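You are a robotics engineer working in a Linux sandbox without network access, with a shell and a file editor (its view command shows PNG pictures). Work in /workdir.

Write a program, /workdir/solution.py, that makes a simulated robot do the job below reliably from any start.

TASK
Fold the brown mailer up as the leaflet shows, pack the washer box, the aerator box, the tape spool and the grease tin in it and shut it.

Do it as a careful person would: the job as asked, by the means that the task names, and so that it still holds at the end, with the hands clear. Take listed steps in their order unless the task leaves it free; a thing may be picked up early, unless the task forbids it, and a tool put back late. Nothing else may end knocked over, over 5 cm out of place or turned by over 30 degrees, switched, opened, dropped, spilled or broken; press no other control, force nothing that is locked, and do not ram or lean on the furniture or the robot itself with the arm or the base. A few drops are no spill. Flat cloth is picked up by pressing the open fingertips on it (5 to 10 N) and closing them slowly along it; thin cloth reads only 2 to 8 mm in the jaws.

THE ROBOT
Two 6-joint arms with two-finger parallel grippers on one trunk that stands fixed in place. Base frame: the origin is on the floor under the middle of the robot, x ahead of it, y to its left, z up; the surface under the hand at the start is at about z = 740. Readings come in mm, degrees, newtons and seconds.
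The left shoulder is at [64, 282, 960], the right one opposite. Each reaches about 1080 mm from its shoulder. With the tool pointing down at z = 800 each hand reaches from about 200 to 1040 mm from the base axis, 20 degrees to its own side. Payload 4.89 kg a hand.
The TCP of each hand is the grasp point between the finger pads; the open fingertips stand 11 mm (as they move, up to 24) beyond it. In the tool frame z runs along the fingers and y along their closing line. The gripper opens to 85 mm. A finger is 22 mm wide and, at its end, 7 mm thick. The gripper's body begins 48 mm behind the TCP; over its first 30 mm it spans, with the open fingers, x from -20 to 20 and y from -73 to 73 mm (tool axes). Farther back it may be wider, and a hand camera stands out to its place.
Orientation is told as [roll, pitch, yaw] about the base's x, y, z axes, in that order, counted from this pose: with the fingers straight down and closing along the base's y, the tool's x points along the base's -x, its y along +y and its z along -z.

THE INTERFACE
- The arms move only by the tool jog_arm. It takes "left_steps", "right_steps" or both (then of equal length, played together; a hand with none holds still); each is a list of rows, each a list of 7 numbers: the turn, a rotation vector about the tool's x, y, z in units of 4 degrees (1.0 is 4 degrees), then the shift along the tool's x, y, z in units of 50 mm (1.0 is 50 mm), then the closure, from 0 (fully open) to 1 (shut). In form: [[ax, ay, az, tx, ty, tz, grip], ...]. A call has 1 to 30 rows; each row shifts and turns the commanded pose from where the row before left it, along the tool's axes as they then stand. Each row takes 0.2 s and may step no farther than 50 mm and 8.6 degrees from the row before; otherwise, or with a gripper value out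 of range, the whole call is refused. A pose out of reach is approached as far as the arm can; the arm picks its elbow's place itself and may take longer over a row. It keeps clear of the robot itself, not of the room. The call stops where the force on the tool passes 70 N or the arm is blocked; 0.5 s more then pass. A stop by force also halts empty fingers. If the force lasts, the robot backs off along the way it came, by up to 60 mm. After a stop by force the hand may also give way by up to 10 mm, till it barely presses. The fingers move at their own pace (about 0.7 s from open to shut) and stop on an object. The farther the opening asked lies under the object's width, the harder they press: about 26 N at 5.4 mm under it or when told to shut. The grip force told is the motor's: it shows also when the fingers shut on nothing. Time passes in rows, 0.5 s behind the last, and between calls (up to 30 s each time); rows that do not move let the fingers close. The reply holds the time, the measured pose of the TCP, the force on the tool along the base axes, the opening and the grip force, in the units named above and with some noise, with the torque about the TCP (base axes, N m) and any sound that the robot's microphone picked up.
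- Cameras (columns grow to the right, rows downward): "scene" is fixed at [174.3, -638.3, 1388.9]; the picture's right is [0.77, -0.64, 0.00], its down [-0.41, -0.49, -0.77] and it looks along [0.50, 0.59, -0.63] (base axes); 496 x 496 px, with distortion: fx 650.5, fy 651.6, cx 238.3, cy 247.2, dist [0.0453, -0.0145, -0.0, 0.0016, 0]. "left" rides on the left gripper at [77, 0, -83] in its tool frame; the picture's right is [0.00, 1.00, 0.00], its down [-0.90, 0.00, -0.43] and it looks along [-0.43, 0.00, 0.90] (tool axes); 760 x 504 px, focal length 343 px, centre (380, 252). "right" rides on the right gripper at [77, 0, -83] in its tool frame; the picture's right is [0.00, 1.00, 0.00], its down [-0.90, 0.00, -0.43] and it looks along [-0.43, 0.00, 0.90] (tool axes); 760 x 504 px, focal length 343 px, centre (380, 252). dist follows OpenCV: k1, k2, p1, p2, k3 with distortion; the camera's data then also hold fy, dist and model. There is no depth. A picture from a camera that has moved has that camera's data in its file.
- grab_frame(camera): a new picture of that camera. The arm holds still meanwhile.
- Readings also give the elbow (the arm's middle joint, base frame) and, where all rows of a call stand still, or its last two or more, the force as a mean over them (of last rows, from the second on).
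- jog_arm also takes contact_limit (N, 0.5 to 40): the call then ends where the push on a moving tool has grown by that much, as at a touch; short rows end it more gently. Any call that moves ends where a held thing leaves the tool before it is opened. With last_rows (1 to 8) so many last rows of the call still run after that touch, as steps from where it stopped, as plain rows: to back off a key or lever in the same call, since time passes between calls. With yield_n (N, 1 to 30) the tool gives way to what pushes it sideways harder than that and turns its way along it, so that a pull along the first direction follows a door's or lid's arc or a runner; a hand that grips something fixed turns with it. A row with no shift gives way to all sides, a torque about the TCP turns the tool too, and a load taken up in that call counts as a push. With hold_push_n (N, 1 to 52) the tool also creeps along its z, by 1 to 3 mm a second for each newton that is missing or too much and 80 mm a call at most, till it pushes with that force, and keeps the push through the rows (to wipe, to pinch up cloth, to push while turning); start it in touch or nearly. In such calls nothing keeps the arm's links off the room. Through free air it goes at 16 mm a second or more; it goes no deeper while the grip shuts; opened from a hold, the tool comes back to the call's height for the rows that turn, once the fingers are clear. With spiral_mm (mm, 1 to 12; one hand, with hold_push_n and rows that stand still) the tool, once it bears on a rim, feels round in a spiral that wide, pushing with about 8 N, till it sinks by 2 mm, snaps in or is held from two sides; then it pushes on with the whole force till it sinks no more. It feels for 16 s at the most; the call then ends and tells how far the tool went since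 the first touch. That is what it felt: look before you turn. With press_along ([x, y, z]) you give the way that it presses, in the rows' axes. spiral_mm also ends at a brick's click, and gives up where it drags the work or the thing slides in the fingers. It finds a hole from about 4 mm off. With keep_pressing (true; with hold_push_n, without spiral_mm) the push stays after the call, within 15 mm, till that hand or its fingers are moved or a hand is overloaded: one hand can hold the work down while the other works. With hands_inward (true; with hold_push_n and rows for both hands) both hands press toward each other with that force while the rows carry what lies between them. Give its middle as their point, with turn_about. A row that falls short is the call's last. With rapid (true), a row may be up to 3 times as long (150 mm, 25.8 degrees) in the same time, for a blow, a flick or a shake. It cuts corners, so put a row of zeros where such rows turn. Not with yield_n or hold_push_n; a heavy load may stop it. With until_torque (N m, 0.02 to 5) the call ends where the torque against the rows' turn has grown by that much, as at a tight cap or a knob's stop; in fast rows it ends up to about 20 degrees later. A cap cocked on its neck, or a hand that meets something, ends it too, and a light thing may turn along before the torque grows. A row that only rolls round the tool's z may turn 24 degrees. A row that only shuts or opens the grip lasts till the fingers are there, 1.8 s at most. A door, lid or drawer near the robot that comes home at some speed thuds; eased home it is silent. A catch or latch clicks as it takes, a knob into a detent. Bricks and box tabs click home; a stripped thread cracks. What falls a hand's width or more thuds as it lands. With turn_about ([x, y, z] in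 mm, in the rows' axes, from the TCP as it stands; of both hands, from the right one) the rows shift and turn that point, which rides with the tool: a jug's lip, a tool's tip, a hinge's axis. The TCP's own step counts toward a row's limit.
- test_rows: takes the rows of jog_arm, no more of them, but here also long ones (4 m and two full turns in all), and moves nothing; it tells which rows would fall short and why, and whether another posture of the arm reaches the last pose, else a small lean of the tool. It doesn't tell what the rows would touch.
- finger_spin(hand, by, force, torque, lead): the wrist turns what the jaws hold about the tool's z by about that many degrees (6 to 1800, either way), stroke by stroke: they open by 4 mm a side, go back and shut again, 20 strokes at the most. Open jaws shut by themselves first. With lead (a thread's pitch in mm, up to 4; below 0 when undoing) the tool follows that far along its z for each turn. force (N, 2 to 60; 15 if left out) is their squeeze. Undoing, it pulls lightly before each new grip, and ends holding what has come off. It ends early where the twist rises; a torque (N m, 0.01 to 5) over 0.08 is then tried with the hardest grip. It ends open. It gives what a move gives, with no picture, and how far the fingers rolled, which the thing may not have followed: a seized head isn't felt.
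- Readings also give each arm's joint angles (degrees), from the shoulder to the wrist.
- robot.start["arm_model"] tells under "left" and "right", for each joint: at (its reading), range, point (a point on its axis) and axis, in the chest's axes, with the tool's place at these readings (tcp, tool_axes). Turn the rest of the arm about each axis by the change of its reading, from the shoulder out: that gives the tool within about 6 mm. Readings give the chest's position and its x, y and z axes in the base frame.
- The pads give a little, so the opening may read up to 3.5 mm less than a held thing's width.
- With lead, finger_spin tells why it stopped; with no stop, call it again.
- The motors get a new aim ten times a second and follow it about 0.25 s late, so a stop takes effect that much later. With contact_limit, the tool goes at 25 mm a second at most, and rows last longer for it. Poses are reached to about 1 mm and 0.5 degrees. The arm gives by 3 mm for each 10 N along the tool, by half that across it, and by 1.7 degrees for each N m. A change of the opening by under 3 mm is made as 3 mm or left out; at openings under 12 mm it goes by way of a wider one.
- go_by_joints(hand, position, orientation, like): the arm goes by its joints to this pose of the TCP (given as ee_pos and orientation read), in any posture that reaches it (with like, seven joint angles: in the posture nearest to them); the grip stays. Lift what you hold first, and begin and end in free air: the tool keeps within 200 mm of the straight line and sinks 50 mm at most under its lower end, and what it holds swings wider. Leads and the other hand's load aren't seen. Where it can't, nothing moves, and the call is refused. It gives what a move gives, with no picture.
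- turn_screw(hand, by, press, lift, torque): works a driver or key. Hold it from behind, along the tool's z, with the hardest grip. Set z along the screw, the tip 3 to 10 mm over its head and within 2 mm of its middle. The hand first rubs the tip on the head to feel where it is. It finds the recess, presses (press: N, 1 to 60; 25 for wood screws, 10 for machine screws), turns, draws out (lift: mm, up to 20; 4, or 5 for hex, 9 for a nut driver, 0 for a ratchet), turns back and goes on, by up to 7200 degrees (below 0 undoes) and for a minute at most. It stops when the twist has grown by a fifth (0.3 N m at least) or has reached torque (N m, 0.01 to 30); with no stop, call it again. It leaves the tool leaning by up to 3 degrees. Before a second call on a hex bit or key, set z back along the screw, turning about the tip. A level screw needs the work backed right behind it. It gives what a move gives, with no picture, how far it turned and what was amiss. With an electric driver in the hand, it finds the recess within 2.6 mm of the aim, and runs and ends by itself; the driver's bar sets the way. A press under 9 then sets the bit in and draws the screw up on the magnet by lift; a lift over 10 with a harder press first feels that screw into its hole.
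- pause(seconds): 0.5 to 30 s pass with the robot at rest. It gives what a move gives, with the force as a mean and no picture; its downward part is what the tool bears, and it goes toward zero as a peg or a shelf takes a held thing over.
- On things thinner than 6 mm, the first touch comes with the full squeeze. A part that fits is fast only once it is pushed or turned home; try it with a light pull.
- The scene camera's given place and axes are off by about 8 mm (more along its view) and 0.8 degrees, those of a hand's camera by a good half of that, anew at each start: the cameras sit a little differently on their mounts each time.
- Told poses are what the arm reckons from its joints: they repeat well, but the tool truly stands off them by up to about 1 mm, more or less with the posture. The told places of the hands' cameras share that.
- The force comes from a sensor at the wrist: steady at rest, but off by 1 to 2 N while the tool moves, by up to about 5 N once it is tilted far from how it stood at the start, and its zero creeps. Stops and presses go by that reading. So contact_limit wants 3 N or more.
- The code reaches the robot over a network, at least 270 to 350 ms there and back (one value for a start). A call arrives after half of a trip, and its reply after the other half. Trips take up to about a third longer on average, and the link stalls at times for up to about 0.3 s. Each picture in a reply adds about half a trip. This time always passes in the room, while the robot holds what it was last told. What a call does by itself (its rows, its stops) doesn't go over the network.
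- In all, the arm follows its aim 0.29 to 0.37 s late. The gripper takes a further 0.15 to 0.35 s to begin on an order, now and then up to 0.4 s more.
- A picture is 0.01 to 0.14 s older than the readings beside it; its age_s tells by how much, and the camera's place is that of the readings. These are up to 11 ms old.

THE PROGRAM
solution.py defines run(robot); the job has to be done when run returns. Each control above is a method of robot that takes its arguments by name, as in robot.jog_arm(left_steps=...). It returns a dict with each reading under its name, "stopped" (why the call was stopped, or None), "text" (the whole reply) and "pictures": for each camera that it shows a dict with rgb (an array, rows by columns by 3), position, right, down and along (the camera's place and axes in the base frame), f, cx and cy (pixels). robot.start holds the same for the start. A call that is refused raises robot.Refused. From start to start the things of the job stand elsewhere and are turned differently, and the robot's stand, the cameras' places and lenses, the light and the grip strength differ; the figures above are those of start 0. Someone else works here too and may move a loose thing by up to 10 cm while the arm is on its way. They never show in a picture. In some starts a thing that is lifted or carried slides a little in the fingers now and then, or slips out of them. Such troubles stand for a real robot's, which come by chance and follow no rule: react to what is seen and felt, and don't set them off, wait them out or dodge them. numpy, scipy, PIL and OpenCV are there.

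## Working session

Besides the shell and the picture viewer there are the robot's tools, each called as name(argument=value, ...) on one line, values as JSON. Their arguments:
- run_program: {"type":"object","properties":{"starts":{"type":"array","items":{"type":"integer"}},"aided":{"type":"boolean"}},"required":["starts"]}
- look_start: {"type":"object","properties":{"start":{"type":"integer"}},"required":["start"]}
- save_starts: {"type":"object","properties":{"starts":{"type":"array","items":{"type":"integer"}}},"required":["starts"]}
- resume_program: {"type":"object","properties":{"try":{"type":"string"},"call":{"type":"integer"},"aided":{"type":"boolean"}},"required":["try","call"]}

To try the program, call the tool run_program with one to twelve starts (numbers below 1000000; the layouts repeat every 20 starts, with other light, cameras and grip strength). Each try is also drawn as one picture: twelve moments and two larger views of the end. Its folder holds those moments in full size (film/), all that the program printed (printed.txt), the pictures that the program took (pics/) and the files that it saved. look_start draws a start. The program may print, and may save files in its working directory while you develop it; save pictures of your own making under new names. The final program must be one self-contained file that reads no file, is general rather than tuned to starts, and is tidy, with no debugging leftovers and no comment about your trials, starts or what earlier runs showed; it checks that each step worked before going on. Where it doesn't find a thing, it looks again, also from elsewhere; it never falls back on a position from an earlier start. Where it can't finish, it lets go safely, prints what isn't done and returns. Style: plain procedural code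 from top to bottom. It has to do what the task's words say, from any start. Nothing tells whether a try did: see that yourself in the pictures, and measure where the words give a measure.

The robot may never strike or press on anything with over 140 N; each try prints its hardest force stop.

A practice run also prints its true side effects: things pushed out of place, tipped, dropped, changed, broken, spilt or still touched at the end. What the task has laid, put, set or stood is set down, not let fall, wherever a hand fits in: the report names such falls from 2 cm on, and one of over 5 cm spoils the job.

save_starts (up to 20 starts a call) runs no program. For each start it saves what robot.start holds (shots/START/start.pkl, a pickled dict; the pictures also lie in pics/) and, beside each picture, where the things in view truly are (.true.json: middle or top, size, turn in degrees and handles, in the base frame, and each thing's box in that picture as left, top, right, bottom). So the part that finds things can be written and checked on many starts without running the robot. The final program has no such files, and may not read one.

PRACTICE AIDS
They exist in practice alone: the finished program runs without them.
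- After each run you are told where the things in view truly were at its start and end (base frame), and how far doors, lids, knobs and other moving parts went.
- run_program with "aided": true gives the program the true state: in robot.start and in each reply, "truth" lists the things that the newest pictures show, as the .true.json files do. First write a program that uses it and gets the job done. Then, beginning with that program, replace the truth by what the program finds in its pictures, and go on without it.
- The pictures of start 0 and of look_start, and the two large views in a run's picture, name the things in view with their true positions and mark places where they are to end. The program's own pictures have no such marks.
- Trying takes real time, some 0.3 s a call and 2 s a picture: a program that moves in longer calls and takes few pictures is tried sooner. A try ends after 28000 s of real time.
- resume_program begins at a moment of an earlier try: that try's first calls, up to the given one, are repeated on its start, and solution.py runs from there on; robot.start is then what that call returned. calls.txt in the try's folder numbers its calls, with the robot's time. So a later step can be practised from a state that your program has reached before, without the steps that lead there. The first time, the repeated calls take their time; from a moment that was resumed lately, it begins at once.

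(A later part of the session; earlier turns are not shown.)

View /workdir/v/a.png

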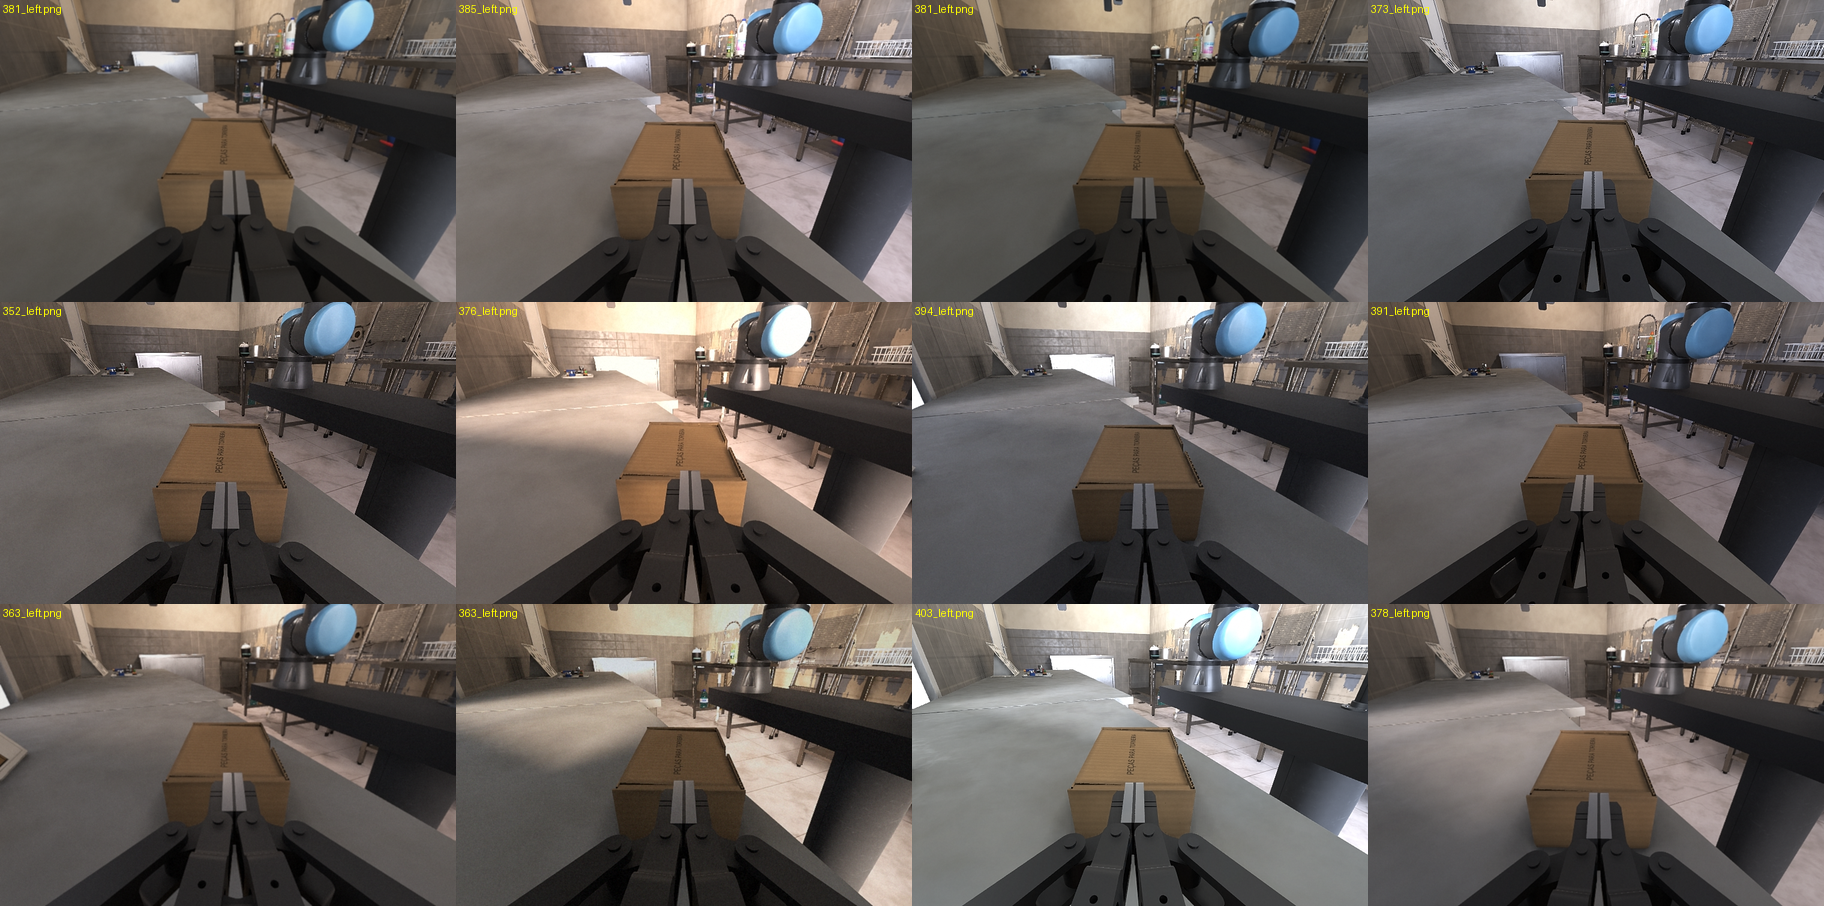

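```bash
cd /workdir; sed -n 1,640p solution.py
```

```text
"""Fold the brown mailer, pack the four items and shut it.

The hand cameras find the flat blank, the table's edge and the items. Two fingertips slide the blank square to the
edge; then one hand holds the card while the other bends each flap past its place, so that it springs back to it.

Most paths are lists of waypoints (fingertip point, tool axes, opening) in a work frame that lies on the mailer's
floor: u runs to the right, v toward the lid, z up. Lengths are in mm, angles in degrees. Side 1 is the right hand
and side -1 the left one, for which the frame is mirrored.
"""
from itertools import product

import cv2
import numpy as np
from scipy.optimize import least_squares
from scipy.spatial.transform import Rotation

TABLE = 740.0
HAND = {1: 'right', -1: 'left'}
UP = np.array([0.0, 0.0, 1.0])
FRONT = np.array([0.0, -1.0, 0.0])
OUT = np.array([1.0, 0.0, 0.0])

# The robot, its latest reply, the commanded poses and the work frame.
S = {}


class Trouble(Exception):
    """A step that could not be done."""


# ---------------------------------------------------------------- geometry

def sind(a):
    return np.sin(np.radians(a))


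def cosd(a):
    return np.cos(np.radians(a))


def unit(v):
    return np.asarray(v, float) / np.linalg.norm(v)


def turn(axis, degrees):
    return Rotation.from_rotvec(unit(axis) * np.radians(degrees)).as_matrix()


def wrap(angle, period=360.0):
    return (angle + period / 2) % period - period / 2


def tool(lean=0.0, toward=0.0, camera=FRONT):
    """Tool axes with the wrist leaning toward a compass angle (0 is +u, 90 is +v)."""
    z = -np.array([sind(lean) * cosd(toward), sind(lean) * sind(toward), cosd(lean)])
    x = unit(camera - z * (z @ camera))
    return np.column_stack([x, np.cross(z, x), z])


def finger_length(width):
    """How far the fingertips stand beyond the TCP."""
    return float(np.interp(width, [0, 21, 43, 64, 75, 85], [23.7, 23.9, 21.9, 17.9, 14.6, 10.7]))


def set_frame(x, y, yaw):
    """Lay the work frame on the table."""
    S['origin'] = np.array([x, y, TABLE])
    S['axes'] = turn(UP, yaw)


def frame_pose():
    return np.array([*S['origin'][:2], np.degrees(np.arctan2(S['axes'][1, 0], S['axes'][0, 0]))])


def in_frame(x, y, height=0.0, side=1):
    """A point over the table in the work frame."""
    return frame_axes(side).T @ ([x, y, TABLE + height] - S['origin'])


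def frame_axes(side):
    """Work frame axes; for side -1 they are mirrored, so one path serves both sides."""
    return S['axes'] * [side, 1, 1]


# ------------------------------------------------------------------ motion

def measured(hand):
    reply = S['reply']
    axes = Rotation.from_euler('xyz', reply[hand + '_orientation'], degrees=True).as_matrix() * [-1, 1, -1]
    return np.array(reply[hand + '_ee_pos'], float), axes


def tip_of(hand, side=1):
    """Measured place of the point between the fingertips, in the work frame."""
    place, axes = measured(hand)
    tip = place + axes[:, 2] * finger_length(S['reply'][hand + '_opening'])
    return frame_axes(side).T @ (tip - S['origin'])


def aimed(hand, side=1):
    """The commanded pose as a waypoint: (tip, tool axes, opening) in the work frame."""
    place, axes, width = S['aim'][hand]
    frame = frame_axes(side)
    return frame.T @ (place + axes[:, 2] * finger_length(width) - S['origin']), frame.T @ axes * [1, side, 1], width


def shifted(way, by):
    return (np.asarray(way[0], float) + by, way[1], way[2])


def poses_along(hand, side, ways, step):
    """One TCP pose a row through the waypoints; a fourth item sets a waypoint's own step."""
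    frame = frame_axes(side)
    tip, axes, width = aimed(hand, side)
    poses = []
    for way in ways:
        to_tip, to_axes, to_width = np.asarray(way[0], float), way[1], way[2]
        swing = Rotation.from_matrix(axes.T @ to_axes).as_rotvec()
        angle = np.degrees(np.linalg.norm(swing))
        length = np.linalg.norm(to_tip - tip)
        reach = length + 0.45 * angle + abs(finger_length(to_width) - finger_length(width))
        count = int(np.ceil(max(1, length / (way[3] if len(way) > 3 else step), reach / 49, angle / 8.4) - 1e-6))
        for part in np.arange(1, count + 1) / count:
            now = frame @ axes @ Rotation.from_rotvec(swing * part).as_matrix() * [1, side, 1]
            opening = width + (to_width - width) * part
            point = S['origin'] + frame @ (tip + (to_tip - tip) * part)
            poses.append((point - now[:, 2] * finger_length(opening), now, opening))
        tip, axes, width = to_tip, to_axes, to_width
    return poses


def apart(a, b):
    """How far two TCP poses lie from each other, in longest rows."""
    return np.linalg.norm(a[0] - b[0]) / 50 + np.degrees(Rotation.from_matrix(a[1].T @ b[1]).magnitude()) / 8.6


def move(side=1, work=(), hold=(), step=45, rest=0, **options):
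    """Run the hand of that side through work and the other one through hold, then rest so many rows.

    Gives False if a touch, a force or the reach ended the move early.
    """
    paths = {HAND[side * sign]: poses_along(HAND[side * sign], side, ways, step)
             for sign, ways in ((1, work), (-1, hold)) if len(ways)}
    first, count = 0, max(map(len, paths.values())) + rest
    while first < count:
        steps = {}
        for hand, path in paths.items():
            rows = []
            for index in range(first, min(first + 30, count)):
                place, axes, _ = S['aim'][hand]
                to_place, to_axes, width = S['aim'][hand] = path[min(index, len(path) - 1)]
                swing = Rotation.from_matrix(axes.T @ to_axes).as_rotvec(degrees=True) / 4
                rows.append(np.r_[swing, axes.T @ (to_place - place) / 50, np.clip(1 - width / 85, 0, 1)].tolist())
            steps[hand + '_steps'] = rows
        reply = S['reply'] = S['robot'].jog_arm(**steps, **options)
        stop = reply['stopped'] or ''
        S['clicks'] += reply['text'].count('click')
        if not stop and 'out of reach' not in reply['text']:
            first += 30
            continue
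        wanted = dict(S['aim'])
        for hand in HAND.values() if stop else paths:
            S['aim'][hand] = (*measured(hand), S['aim'][hand][2])
        if 'left the tool' not in stop:
            return False
        for hand in wanted:
            paths.setdefault(hand, [wanted[hand]])
        first = min(range(first, min(first + 30, count)),
                    key=lambda index: sum(apart(S['aim'][hand], path[min(index, len(path) - 1)]) for hand, path in paths.items()))
    return True


def travel(side, way, height=0, rest=0):
    """Go to a waypoint: up, across at that height or more, and down."""
    here = aimed(HAND[side], side)
    top = max(here[0][2], way[0][2], height)
    return move(side, work=[shifted(here, (top - here[0][2]) * UP), shifted(way, (top - way[0][2]) * UP), way], rest=rest)


def grip(side, width):
    """Change the opening while the TCP stands still; gives the opening reached."""
    hand = HAND[side]
    S['aim'][hand] = (*S['aim'][hand][:2], width)
    S['reply'] = S['robot'].jog_arm(**{hand + '_steps': [[0.0] * 6 + [1 - width / 85]]})
    S['clicks'] += S['reply']['text'].count('click')
    return S['reply'][hand + '_opening']


def wait(seconds):
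    S['reply'] = S['robot'].pause(seconds=seconds)


def attempt(step, complaint, *arguments, tries=3):
    """Run a step until it tells that it has worked."""
    if not any(step(*arguments) for _ in range(tries)):
        raise Trouble(complaint)


def begin(robot):
    """Take the start's readings as the commanded poses."""
    S.update(robot=robot, reply=robot.start)
    S['aim'] = {hand: (*measured(hand), min(85.0, robot.start[hand + '_opening'])) for hand in HAND.values()}
    S.update(mounts=dict(left=np.zeros(6), right=np.zeros(6)), items={}, box=[], clicks=0)
    set_frame(0, 0, -90)


# ------------------------------------------------------------------ seeing

# Outline of the flat blank about the middle of its base, anticlockwise.
HALF_BLANK = np.array([(12, -119.5), (85, -119.5), (88, -117.7), (113.3, -116), (137.6, -102.2), (137.6, -58.8),
                       (150.5, -58.2), (155, -54), (219.6, -51), (219.6, -40), (222.5, -40), (222.5, -20), (219.6, -20),
                       (219.6, 20), (222.5, 20), (222.5, 40), (219.6, 40), (219.6, 51), (155, 54), (150.5, 58.2),
                       (137.6, 58.8), (137.6, 102.2), (113.3, 116), (85, 118.3), (85, 123.4), (100, 131), (114, 144.2),
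                       (131.5, 168.7), (131.5, 204.7), (78, 223.2), (78, 228.7), (73.2, 231.7), (73.2, 264.7),
                       (68, 278.7), (58, 286), (47, 287.4)])
BLANK = np.vstack([HALF_BLANK, HALF_BLANK[::-1] * [-1, 1]])

# Colours are pairs of log(R/G) and log(G/B), counted from the grey of the table.
# For each item: its colour, its size and its place (u, v) on the floor of the box.
ITEMS = {'washer box': dict(colour=(-0.59, -0.66), size=(58, 40, 18), place=(-35, 28)),
         'aerator box': dict(colour=(-0.65, 0.44), size=(50, 34, 18), place=(36, 31)),
         'tape spool': dict(colour=(1.12, 0.09), size=(50, 50, 17), place=(36, -17)),
         'grease tin': dict(colour=(0.2, 1.2), size=(42, 42, 17), place=(-37, -21))}


def view_from(hand, picture):
    """A picture as log brightness and as colour against the table's grey, with its camera."""
    light = np.log(cv2.GaussianBlur(picture['rgb'].astype(np.float32), (0, 0), 0.7) + 4)
    colour = light[..., :2] - light[..., 1:]
    rough = colour[::4, ::4].reshape(-1, 2)
    grey = np.median(rough[rough[:, 1] < np.percentile(rough[:, 1], 15) + 0.14], axis=0)
    return dict(hand=hand, light=light, colour=colour - grey, place=np.array(picture['position'], float),
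                axes=np.column_stack([picture['right'], picture['down'], picture['along']]),
                f=picture['f'], centre=np.array([picture['cx'], picture['cy']]) - 0.5)


def look(hand):
    return view_from(hand, S['robot'].grab_frame(camera=hand)['pictures'][hand])


def camera_of(view):
    """Place and axes of the camera, corrected for how it sits on its mount."""
    mount = S['mounts'][view['hand']]
    return view['place'] + view['axes'] @ mount[:3], view['axes'] @ Rotation.from_rotvec(mount[3:], degrees=True).as_matrix()


def project(view, points):
    place, axes = camera_of(view)
    rays = (points - place) @ axes
    return view['centre'] + view['f'] * rays[..., :2] / np.maximum(rays[..., 2:], 1)


def on_table(view, pixel, height):
    place, axes = camera_of(view)
    ray = axes @ [*(pixel - view['centre']), view['f']]
    return place + ray * (TABLE + height - place[2]) / ray[2]


def sample(image, pixels):
    """Values at a grid of pixels; NaN outside the picture."""
    pixels = pixels.astype(np.float32)
    return cv2.remap(image, pixels[..., 0], pixels[..., 1], cv2.INTER_LINEAR, borderValue=(np.nan,) * 3)


def placed(points, pose):
    """Points of a thing that lies on the table at pose (x, y, yaw), in the base frame."""
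    return points @ turn(UP, pose[2]).T + [pose[0], pose[1], TABLE]


def top_view(view, image, xs, ys):
    return sample(image, project(view, np.stack(np.broadcast_arrays(xs[:, None], ys, TABLE), axis=-1)))


def brownness(view):
    return view['colour'] @ np.float32([0.9, 3.0])


def spot_blank(views):
    """Rough pose of the flat blank, or None."""
    cell, reach = 4.0, 80
    xs, ys = np.arange(0, 1300, cell), np.arange(-800, 900, cell)
    card = np.max([np.nan_to_num(top_view(view, brownness(view), xs, ys)).clip(0, 1) for view in views], axis=0)
    found = []
    for yaw in range(0, 360, 3):
        shape = np.zeros((2 * reach + 1,) * 2, np.float32)
        cv2.fillPoly(shape, [np.int32(np.round(BLANK @ turn(UP, yaw)[:2, :2].T / cell)[:, ::-1] + reach)], 1)
        band = cv2.dilate(shape, np.ones((13, 13))) - shape
        _, score, _, (column, row) = cv2.minMaxLoc(cv2.matchTemplate(card, (shape - band) / shape.sum(), cv2.TM_CCORR))
        found.append((score, xs[row + reach], ys[column + reach], yaw))
    score, *pose = max(found)
    return np.array(pose) if score > 0.5 else None


def blank_edges(view, pose):
    """The blank's outline as the camera sees it: the lower edge of a side that faces it, else the upper."""
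    eye = (camera_of(view)[0][:2] - pose[:2]) @ turn(UP, pose[2])[:2, :2]
    edges = []
    for a, b in zip(BLANK, np.roll(BLANK, -1, axis=0)):
        height = 0 if (eye - a) @ [b[1] - a[1], a[0] - b[0]] > 0 else 3
        edges.append(([*a, height], [*b, height]))
    return np.array(edges)


def side_edges(view, pose):
    """The outline of the side wall that lies flat under the camera."""
    edges = blank_edges(view, pose)
    side = np.sign((view['place'][:2] - pose[:2]) @ [cosd(pose[2]), sind(pose[2])])
    return edges[np.all((side * edges[..., 0] > 137) & (np.abs(edges[..., 1]) < 59), axis=1)]


def box_edges(view, pose):
    """The outer edges of the rim at the front and the sides, seen from above the box."""
    rim = np.array([(-90, 25, 64), (-90, -58, 64), (90, -58, 64), (90, 25, 64)], float)
    return np.stack([rim[:-1], rim[1:]], axis=1)


def foot_edges(view, pose):
    """The edges on which the box stands, as seen from its front right."""
    foot = np.array([(-90, -58, 0), (90, -58, 0), (90, 58, 0)], float)
    return np.stack([foot[:-1], foot[1:]], axis=1)


def shows_card(view, side, us, vs, zs):
    """Whether the camera sees card at a grid of places in the work frame."""
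    points = np.stack(np.meshgrid(us, vs, zs), axis=-1).reshape(1, -1, 3)
    return np.mean(sample(brownness(view), project(view, S['origin'] + points @ frame_axes(side).T)) > 0.55) > 0.5


def match_edges(view, edges, pose, reach):
    """Search across the edges, by reach mm, for the step from card on their left to anything else.

    Gives the points for which there is one, the pixels of the steps, the outward normals and how many were in view.
    """
    points, ahead = [], []
    for a, b in edges:
        count = int(np.linalg.norm(b - a) / 7)
        points += [a + (b - a) * (k + 1) / (count + 1) for k in range(count)]
        ahead += [unit(b - a)] * count
    points = np.array(points)
    pixels = project(view, placed(points, pose))
    along = project(view, placed(points + ahead, pose)) - pixels
    scale = np.linalg.norm(along, axis=1, keepdims=True) + 1e-6
    normals = along[:, ::-1] * [-1, 1] / scale
    span = min(40, int(reach * np.median(scale)) + 2)
    offsets = np.arange(-span - 4, span + 4.1, 0.5)
    profile = sample(brownness(view), pixels[:, None] + offsets[:, None] * normals[:, None]).clip(-0.2, 1.2)
    seen = ~np.isnan(profile).any(axis=1)
    ramp = np.linspace(8, -8, 17) * np.exp(-np.linspace(8, -8, 17) ** 2 / 24)
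    step = np.lib.stride_tricks.sliding_window_view(np.nan_to_num(profile), 17, axis=1) @ (ramp / ramp[:8].sum())
    peak = step >= step.max(axis=1, keepdims=True) - 0.1
    peak &= np.abs(np.arange(step.shape[1]) - step.argmax(axis=1)[:, None]) < 6
    offset = (peak @ offsets[8:-8]) / peak.sum(axis=1)
    good = seen & (step.max(axis=1) > 0.4)
    return points[good], (pixels + offset[:, None] * normals)[good], normals[good], seen.sum()


def fit_card(views, edges_of, pose, reaches=(12, 6, 3), calibrate=False):
    """Refine a pose (and, to calibrate, the camera mounts) so that the model's edges lie on the card's.

    Gives the pose and the share of the edges in view that agree with it.
    """
    def misfit(values, matches):
        if calibrate:
            S['mounts'] = dict(left=values[3:9], right=values[9:])
        return np.concatenate([((project(view, placed(points, values)) - pixels) * normals).sum(axis=1)
                               for view, (points, pixels, normals, _) in zip(views, matches)])

    values = np.r_[pose, S['mounts']['left'], S['mounts']['right']] if calibrate else np.array(pose, float)
    spread = np.r_[200, 200, 100, [4, 4, 6, 0.4, 0.4, 0.4] * 2][:len(values)]
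    usual = np.r_[pose, np.zeros(12)][:len(values)]
    for reach in reaches:
        matches = [match_edges(view, edges_of(view, values[:3]), values[:3], reach) for view in views]
        if sum(len(match[0]) for match in matches) < 12:
            return values[:3], 0.0
        for _ in range(3):
            weight = 1 / np.hypot(1, misfit(values, matches) / (reach / 3))
            values = least_squares(lambda v: np.r_[weight * misfit(v, matches), (v - usual) / spread],
                                   values, x_scale=spread, method='lm').x
    return values[:3], np.sum(np.abs(misfit(values, matches)) < 2) / sum(match[3] for match in matches)


def table_edge(views, pose):
    """The x of the table's near edge: the straight line that all views show at one place on the table's plane."""
    xs, ys = np.arange(max(220, pose[0] - 380), pose[0] - 40), pose[1] + np.arange(-450, 450, 4.0)
    lines = []
    for view in views:
        plan = top_view(view, view['light'], xs, ys)
        change = (np.linalg.norm(plan[6:] - plan[:-6], axis=2) / 0.12).clip(0, 1)
        count = np.sum(~np.isnan(change), axis=1)
        line = np.nansum(change, axis=1) / np.maximum(count, 1)
        lines.append(np.where((count[:-9] > 50) & (count[9:] > 50), line[:-9] - line[9:], np.nan))
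    count = np.sum(~np.isnan(lines), axis=0)
    score = np.where(count >= 3, np.nansum(lines, axis=0) / (count + 1), 0)
    best = np.flatnonzero((score > 0.7 * score.max()) & (score > 0.12))
    return float(xs[best[best > best[-1] - 8] + 3].mean()) if len(best) else None


def item_corners(name):
    length, width, height = ITEMS[name]['size']
    if length == width:
        ring = [(length / 2 * cosd(a), length / 2 * sind(a)) for a in range(0, 360, 12)]
    else:
        ring = [(a * length / 2, b * width / 2) for a in (-1, 1) for b in (-1, 1)]
    return np.array([(*point, z) for point in ring for z in (0, height)])


def tint_of(colours, name, ground=0):
    """How much each pixel has of the item's colour: 0 on the ground, about 1 on the item."""
    way = np.float32(ITEMS[name]['colour']) - ground
    way = way / (way @ way)
    return (colours - ground) @ way - 2 * np.abs((colours - ground) @ (way[::-1] * [-1, 1]))


def spot_item(view, name):
    """The patch of the item's colour that best fits its shape, as (misfit in mm, pose), or None."""
    tint = tint_of(view['colour'], name)
    mask = np.uint8(tint > 0.12) & cv2.dilate(np.uint8(tint > 0.4), np.ones((61, 61)))
    mask = cv2.morphologyEx(mask, cv2.MORPH_CLOSE, np.ones((5, 5)))
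    ways = np.array([(cosd(a), sind(a)) for a in range(0, 360, 10)]).T
    corners = item_corners(name)
    found = []
    for contour in cv2.findContours(mask, cv2.RETR_EXTERNAL, cv2.CHAIN_APPROX_SIMPLE)[0]:
        extent = (contour[:, 0] @ ways).max(axis=0)
        middle = on_table(view, ways @ extent / 18, 9)
        scale = view['f'] / ((middle - view['place']) @ view['axes'][:, 2])
        if not 12 * scale < extent.mean() < 50 * scale:
            continue
        for yaw in (0, 45, 90, 135)[:1 if len(corners) > 8 else 4]:
            def misfit(pose):
                gaps = ((project(view, placed(corners, pose)) @ ways).max(axis=0) - extent) / scale
                return gaps - np.clip(gaps.mean(), -2, 1)

            fit = least_squares(misfit, [*middle[:2], yaw], loss='soft_l1', ftol=1e-3)
            found.append((float(np.sqrt(np.mean(fit.fun ** 2))), tuple(fit.x)))
    return min(found, default=None)


# ------------------------------------------------------------ looking round

def over(side, x, y, height, yaw=0):
    """Waypoint with the open hand pointing down over a spot, drawn in toward the shoulder if that is too far."""
    shoulder, reach = np.array([64, -282 * side]), np.sqrt(790 ** 2 - (height + 22) ** 2)
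    spot = shoulder + ([x, y] - shoulder) * min(1, reach / np.linalg.norm([x, y] - shoulder))
    return (in_frame(*spot, height, side), turn(UP, yaw - side * (frame_pose()[2] + 90)) @ tool(), 85)


def look_at(side, way):
    travel(side, way, rest=2)
    return look(HAND[side])


def look_from(side, x, y, height, yaw=0):
    return look_at(side, over(side, x, y, height, yaw))


def stand_by(side):
    travel(side, over(side, 520, -400 * side, 280))


def look_with_both(x, y, apart, height=310):
    right, left = (over(1, x, y - apart, height), over(-1, x, y + apart, height))
    move(work=[shifted(aimed('right'), max(0, 150 - aimed('right')[0][2]) * UP), right],
         hold=[shifted(aimed('left'), max(0, 150 - aimed('left')[0][2]) * UP), (left[0] * [-1, 1, 1], *right[1:])], rest=2)
    return [look(hand) for hand in HAND.values()]


def refit(view, edges_of):
    """Lay the work frame on the mailer if the view shows its edges; gives whether it does."""
    old = frame_pose()
    for shift in sorted(product((0, 22, -22, 45, -45), (0, 22, -22, 45, -45), [0]), key=np.linalg.norm):
        pose, share = fit_card([view], edges_of, old + shift, (14, 8, 4, 3))
        if share > 0.7:
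            set_frame(*pose)
            return True
    return False


def locate(side, way, edges_of):
    """Lay the work frame on the mailer as seen from a waypoint, or else from near it; gives the view."""
    for aside in ((0, 0, 0), (0, 0, 50), (30, -20, 20)):
        view = look_at(side, shifted(way, aside))
        if refit(view, edges_of):
            return view
    raise Trouble('the mailer does not look as it should')


def survey():
    """Find the blank, learn from it how the hand cameras sit, then find the table's edge and the items."""
    views = []
    for x, apart in ((480, 300), (700, 300), (600, 150), (400, 150)):
        views += look_with_both(x, 0, apart)
        pose = spot_blank(views)
        if pose is not None and len(views) > 2:
            break
    else:
        raise Trouble('the mailer is not to be seen')
    x, y, _ = placed(np.array([0, 60, 0]), pose)
    close = []
    for side in HAND:
        stand_by(-side)
        close += [look_from(side, x - 150, y - 50 * side, 330), look_from(side, x, y - 40 * side, 280, 60),
                  look_from(side, x - 20, y - 90 * side, 210, -60)]
    stand_by(-1)
    pose = spot_blank(close)
    if pose is None:
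        raise Trouble('the mailer is not to be seen')
    pose, share = fit_card(close, blank_edges, pose, (16, 10, 6, 3), calibrate=True)
    if share < 0.5:
        raise Trouble('the mailer does not have the expected outline')
    S['edge'] = table_edge(views + close, pose)
    if S['edge'] is None:
        S['edge'] = table_edge(look_with_both(pose[0] - 200, 0, 250) + look_with_both(pose[0] - 140, 0, 330, 240), pose)
    if S['edge'] is None:
        raise Trouble("the table's edge is not to be seen")
    for name in ITEMS:
        if not note_item(name, views + close):
            search_item(name)
    return pose


def note_item(name, views, worst=2.2):
    """Keep the item's pose if one of the views shows it well."""
    found = [fit for fit in (spot_item(view, name) for view in views) if fit and S['edge'] - 10 < fit[1][0] < S['edge'] + 520]
    if not found or min(found)[0] > worst:
        return False
    S['items'][name] = np.array(min(found)[1])
    return True


def search_item(name):
    """Look for an item from one place after another, first on the side where it was."""
    first = -1 if S['items'].get(name, (0, 0))[1] > 0 else 1
    views = []
    for side in (first, -first):
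        stand_by(-side)
        for ahead, aside in ((120, 380), (320, 380), (300, 170), (60, 170), (200, 520)):
            views.append(look_from(side, S['edge'] + ahead, -aside * side, 290))
            if note_item(name, views[-1:]):
                return
    if not note_item(name, views, 8):
        raise Trouble('the %s is not to be seen' % name)


# ------------------------------------------------------------ moving items

GRASP_HEIGHT = 7.0


def gap_to(outline, point):
    """Distance of a point from a convex or concave outline; below 0 inside."""
    return -cv2.pointPolygonTest(np.float32(outline[:, :2]), (float(point[0]), float(point[1])), True)


def others_than(name):
    """Outlines of what the fingers have to keep clear of when they take that item."""
    corners = [placed(item_corners(other), pose) for other, pose in S['items'].items() if other != name] + S['box']
    return [cv2.convexHull(np.float32(points[:, :2]))[:, 0] for points in corners]


def too_far(name):
    """Whether the item lies too far from the shoulder for an upright hand."""
    x, y, _ = S['items'][name]
    return np.hypot(x - 64, abs(y) - 282) > 820


def best_grasp(name, lengthwise):
    """The closing line (its yaw from the item's length) that leaves the fingers most room, the width along it and that room."""
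    x, y, yaw = S['items'][name]
    length, width, _ = ITEMS[name]['size']
    if length == width:
        grasps = [(a - 90 - yaw, length) for a in range(-60, 91, 30)]
    else:
        grasps = [(0, length), (90, width)][:1 if lengthwise else 2]
    found = []
    for angle, size in grasps:
        pads = placed(np.array([(a * (size / 2 + 12), b * 8, 0) for a in (-1, 1) for b in (-1, 1)]), (x, y, yaw + angle))
        room = min([12] + [gap_to(other, pad) - 4 for other in others_than(name) for pad in pads])
        twist = abs(wrap(yaw + angle + 90, 180)) / (8 if too_far(name) else 50)
        found.append((room - twist - 3 * (size < length), angle, size, room))
    return max(found)[1:]


def holding(side, size):
    return abs(S['reply'][HAND[side] + '_opening'] - size + 1) < 4.5


def pick_up(name, pitch=0, lengthwise=False):
    """Look at an item from close by, take it and lift it a little.

    Gives the side of the hand, the closing line's yaw from the item's length and the width held, or None.
    """
    def at(height, opening):
        x, y, yaw = S['items'][name]
        axes = turn(UP, wrap(side * (yaw + angle - frame_pose()[2]), 180)) @ tool(pitch, -90)
        return (in_frame(x, y, height, side), axes, opening)

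    before = S['items'][name]
    side = -1 if before[1] > 0 else 1
    angle, size, _ = best_grasp(name, lengthwise)
    if not note_item(name, [look_at(side, at(80, 85))], 3.5):
        search_item(name)
        return None
    if np.linalg.norm((S['items'][name] - before)[:2]) > 15:
        return None
    angle, size, _ = best_grasp(name, lengthwise)
    move(side, work=[at(70, 85), at(28, size + 16)])
    if move(side, work=[at(GRASP_HEIGHT, size + 16)], step=6, contact_limit=8):
        move(side, work=[at(GRASP_HEIGHT, size + 4)], rest=1)
        grip(side, size - 8)
        if holding(side, size):
            move(side, work=[shifted(aimed(HAND[side], side), 30 * UP)], step=15)
        if holding(side, size):
            return side, angle, size
    grip(side, min(85, size + 20))
    travel(side, at(80, 85))
    return None


def free_spot(name, outlines):
    """A spot at the side of the table, clear of the work, the other items and those outlines."""
    x, y, _ = S['items'][name]
    spots = [(a, b * np.sign(y)) for a in np.arange(max(460, S['edge'] + 60), min(850, S['edge'] + 380), 15) for b in (410, 440)]
    return max(spots, key=lambda spot: 20 * min([75] + [gap_to(other, spot) for other in others_than(name) + outlines])
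               - abs(spot[0] - 600) - 0.3 * abs(spot[0] - x) - abs(spot[1]))


def set_aside(name, outlines=()):
    """Stand an item at the side of the table with its length across the robot."""
    for _ in range(6):
        pitch = 20 * too_far(name)
        held = pick_up(name, pitch)
        if not held:
            continue
        side, angle, size = held
        x, y = free_spot(name, list(outlines))
        tip, axes, width = aimed(HAND[side], side)
        now = np.degrees(np.arctan2(axes[0, 0], -axes[1, 0]))
        yaw = now if ITEMS[name]['size'][0] == ITEMS[name]['size'][1] else angle * np.sign(now)
        way = (in_frame(x, y, GRASP_HEIGHT, side), turn(UP, yaw) @ tool(pitch, -90), width)
        move(side, work=[shifted(way, 30 * UP)], step=30)
```

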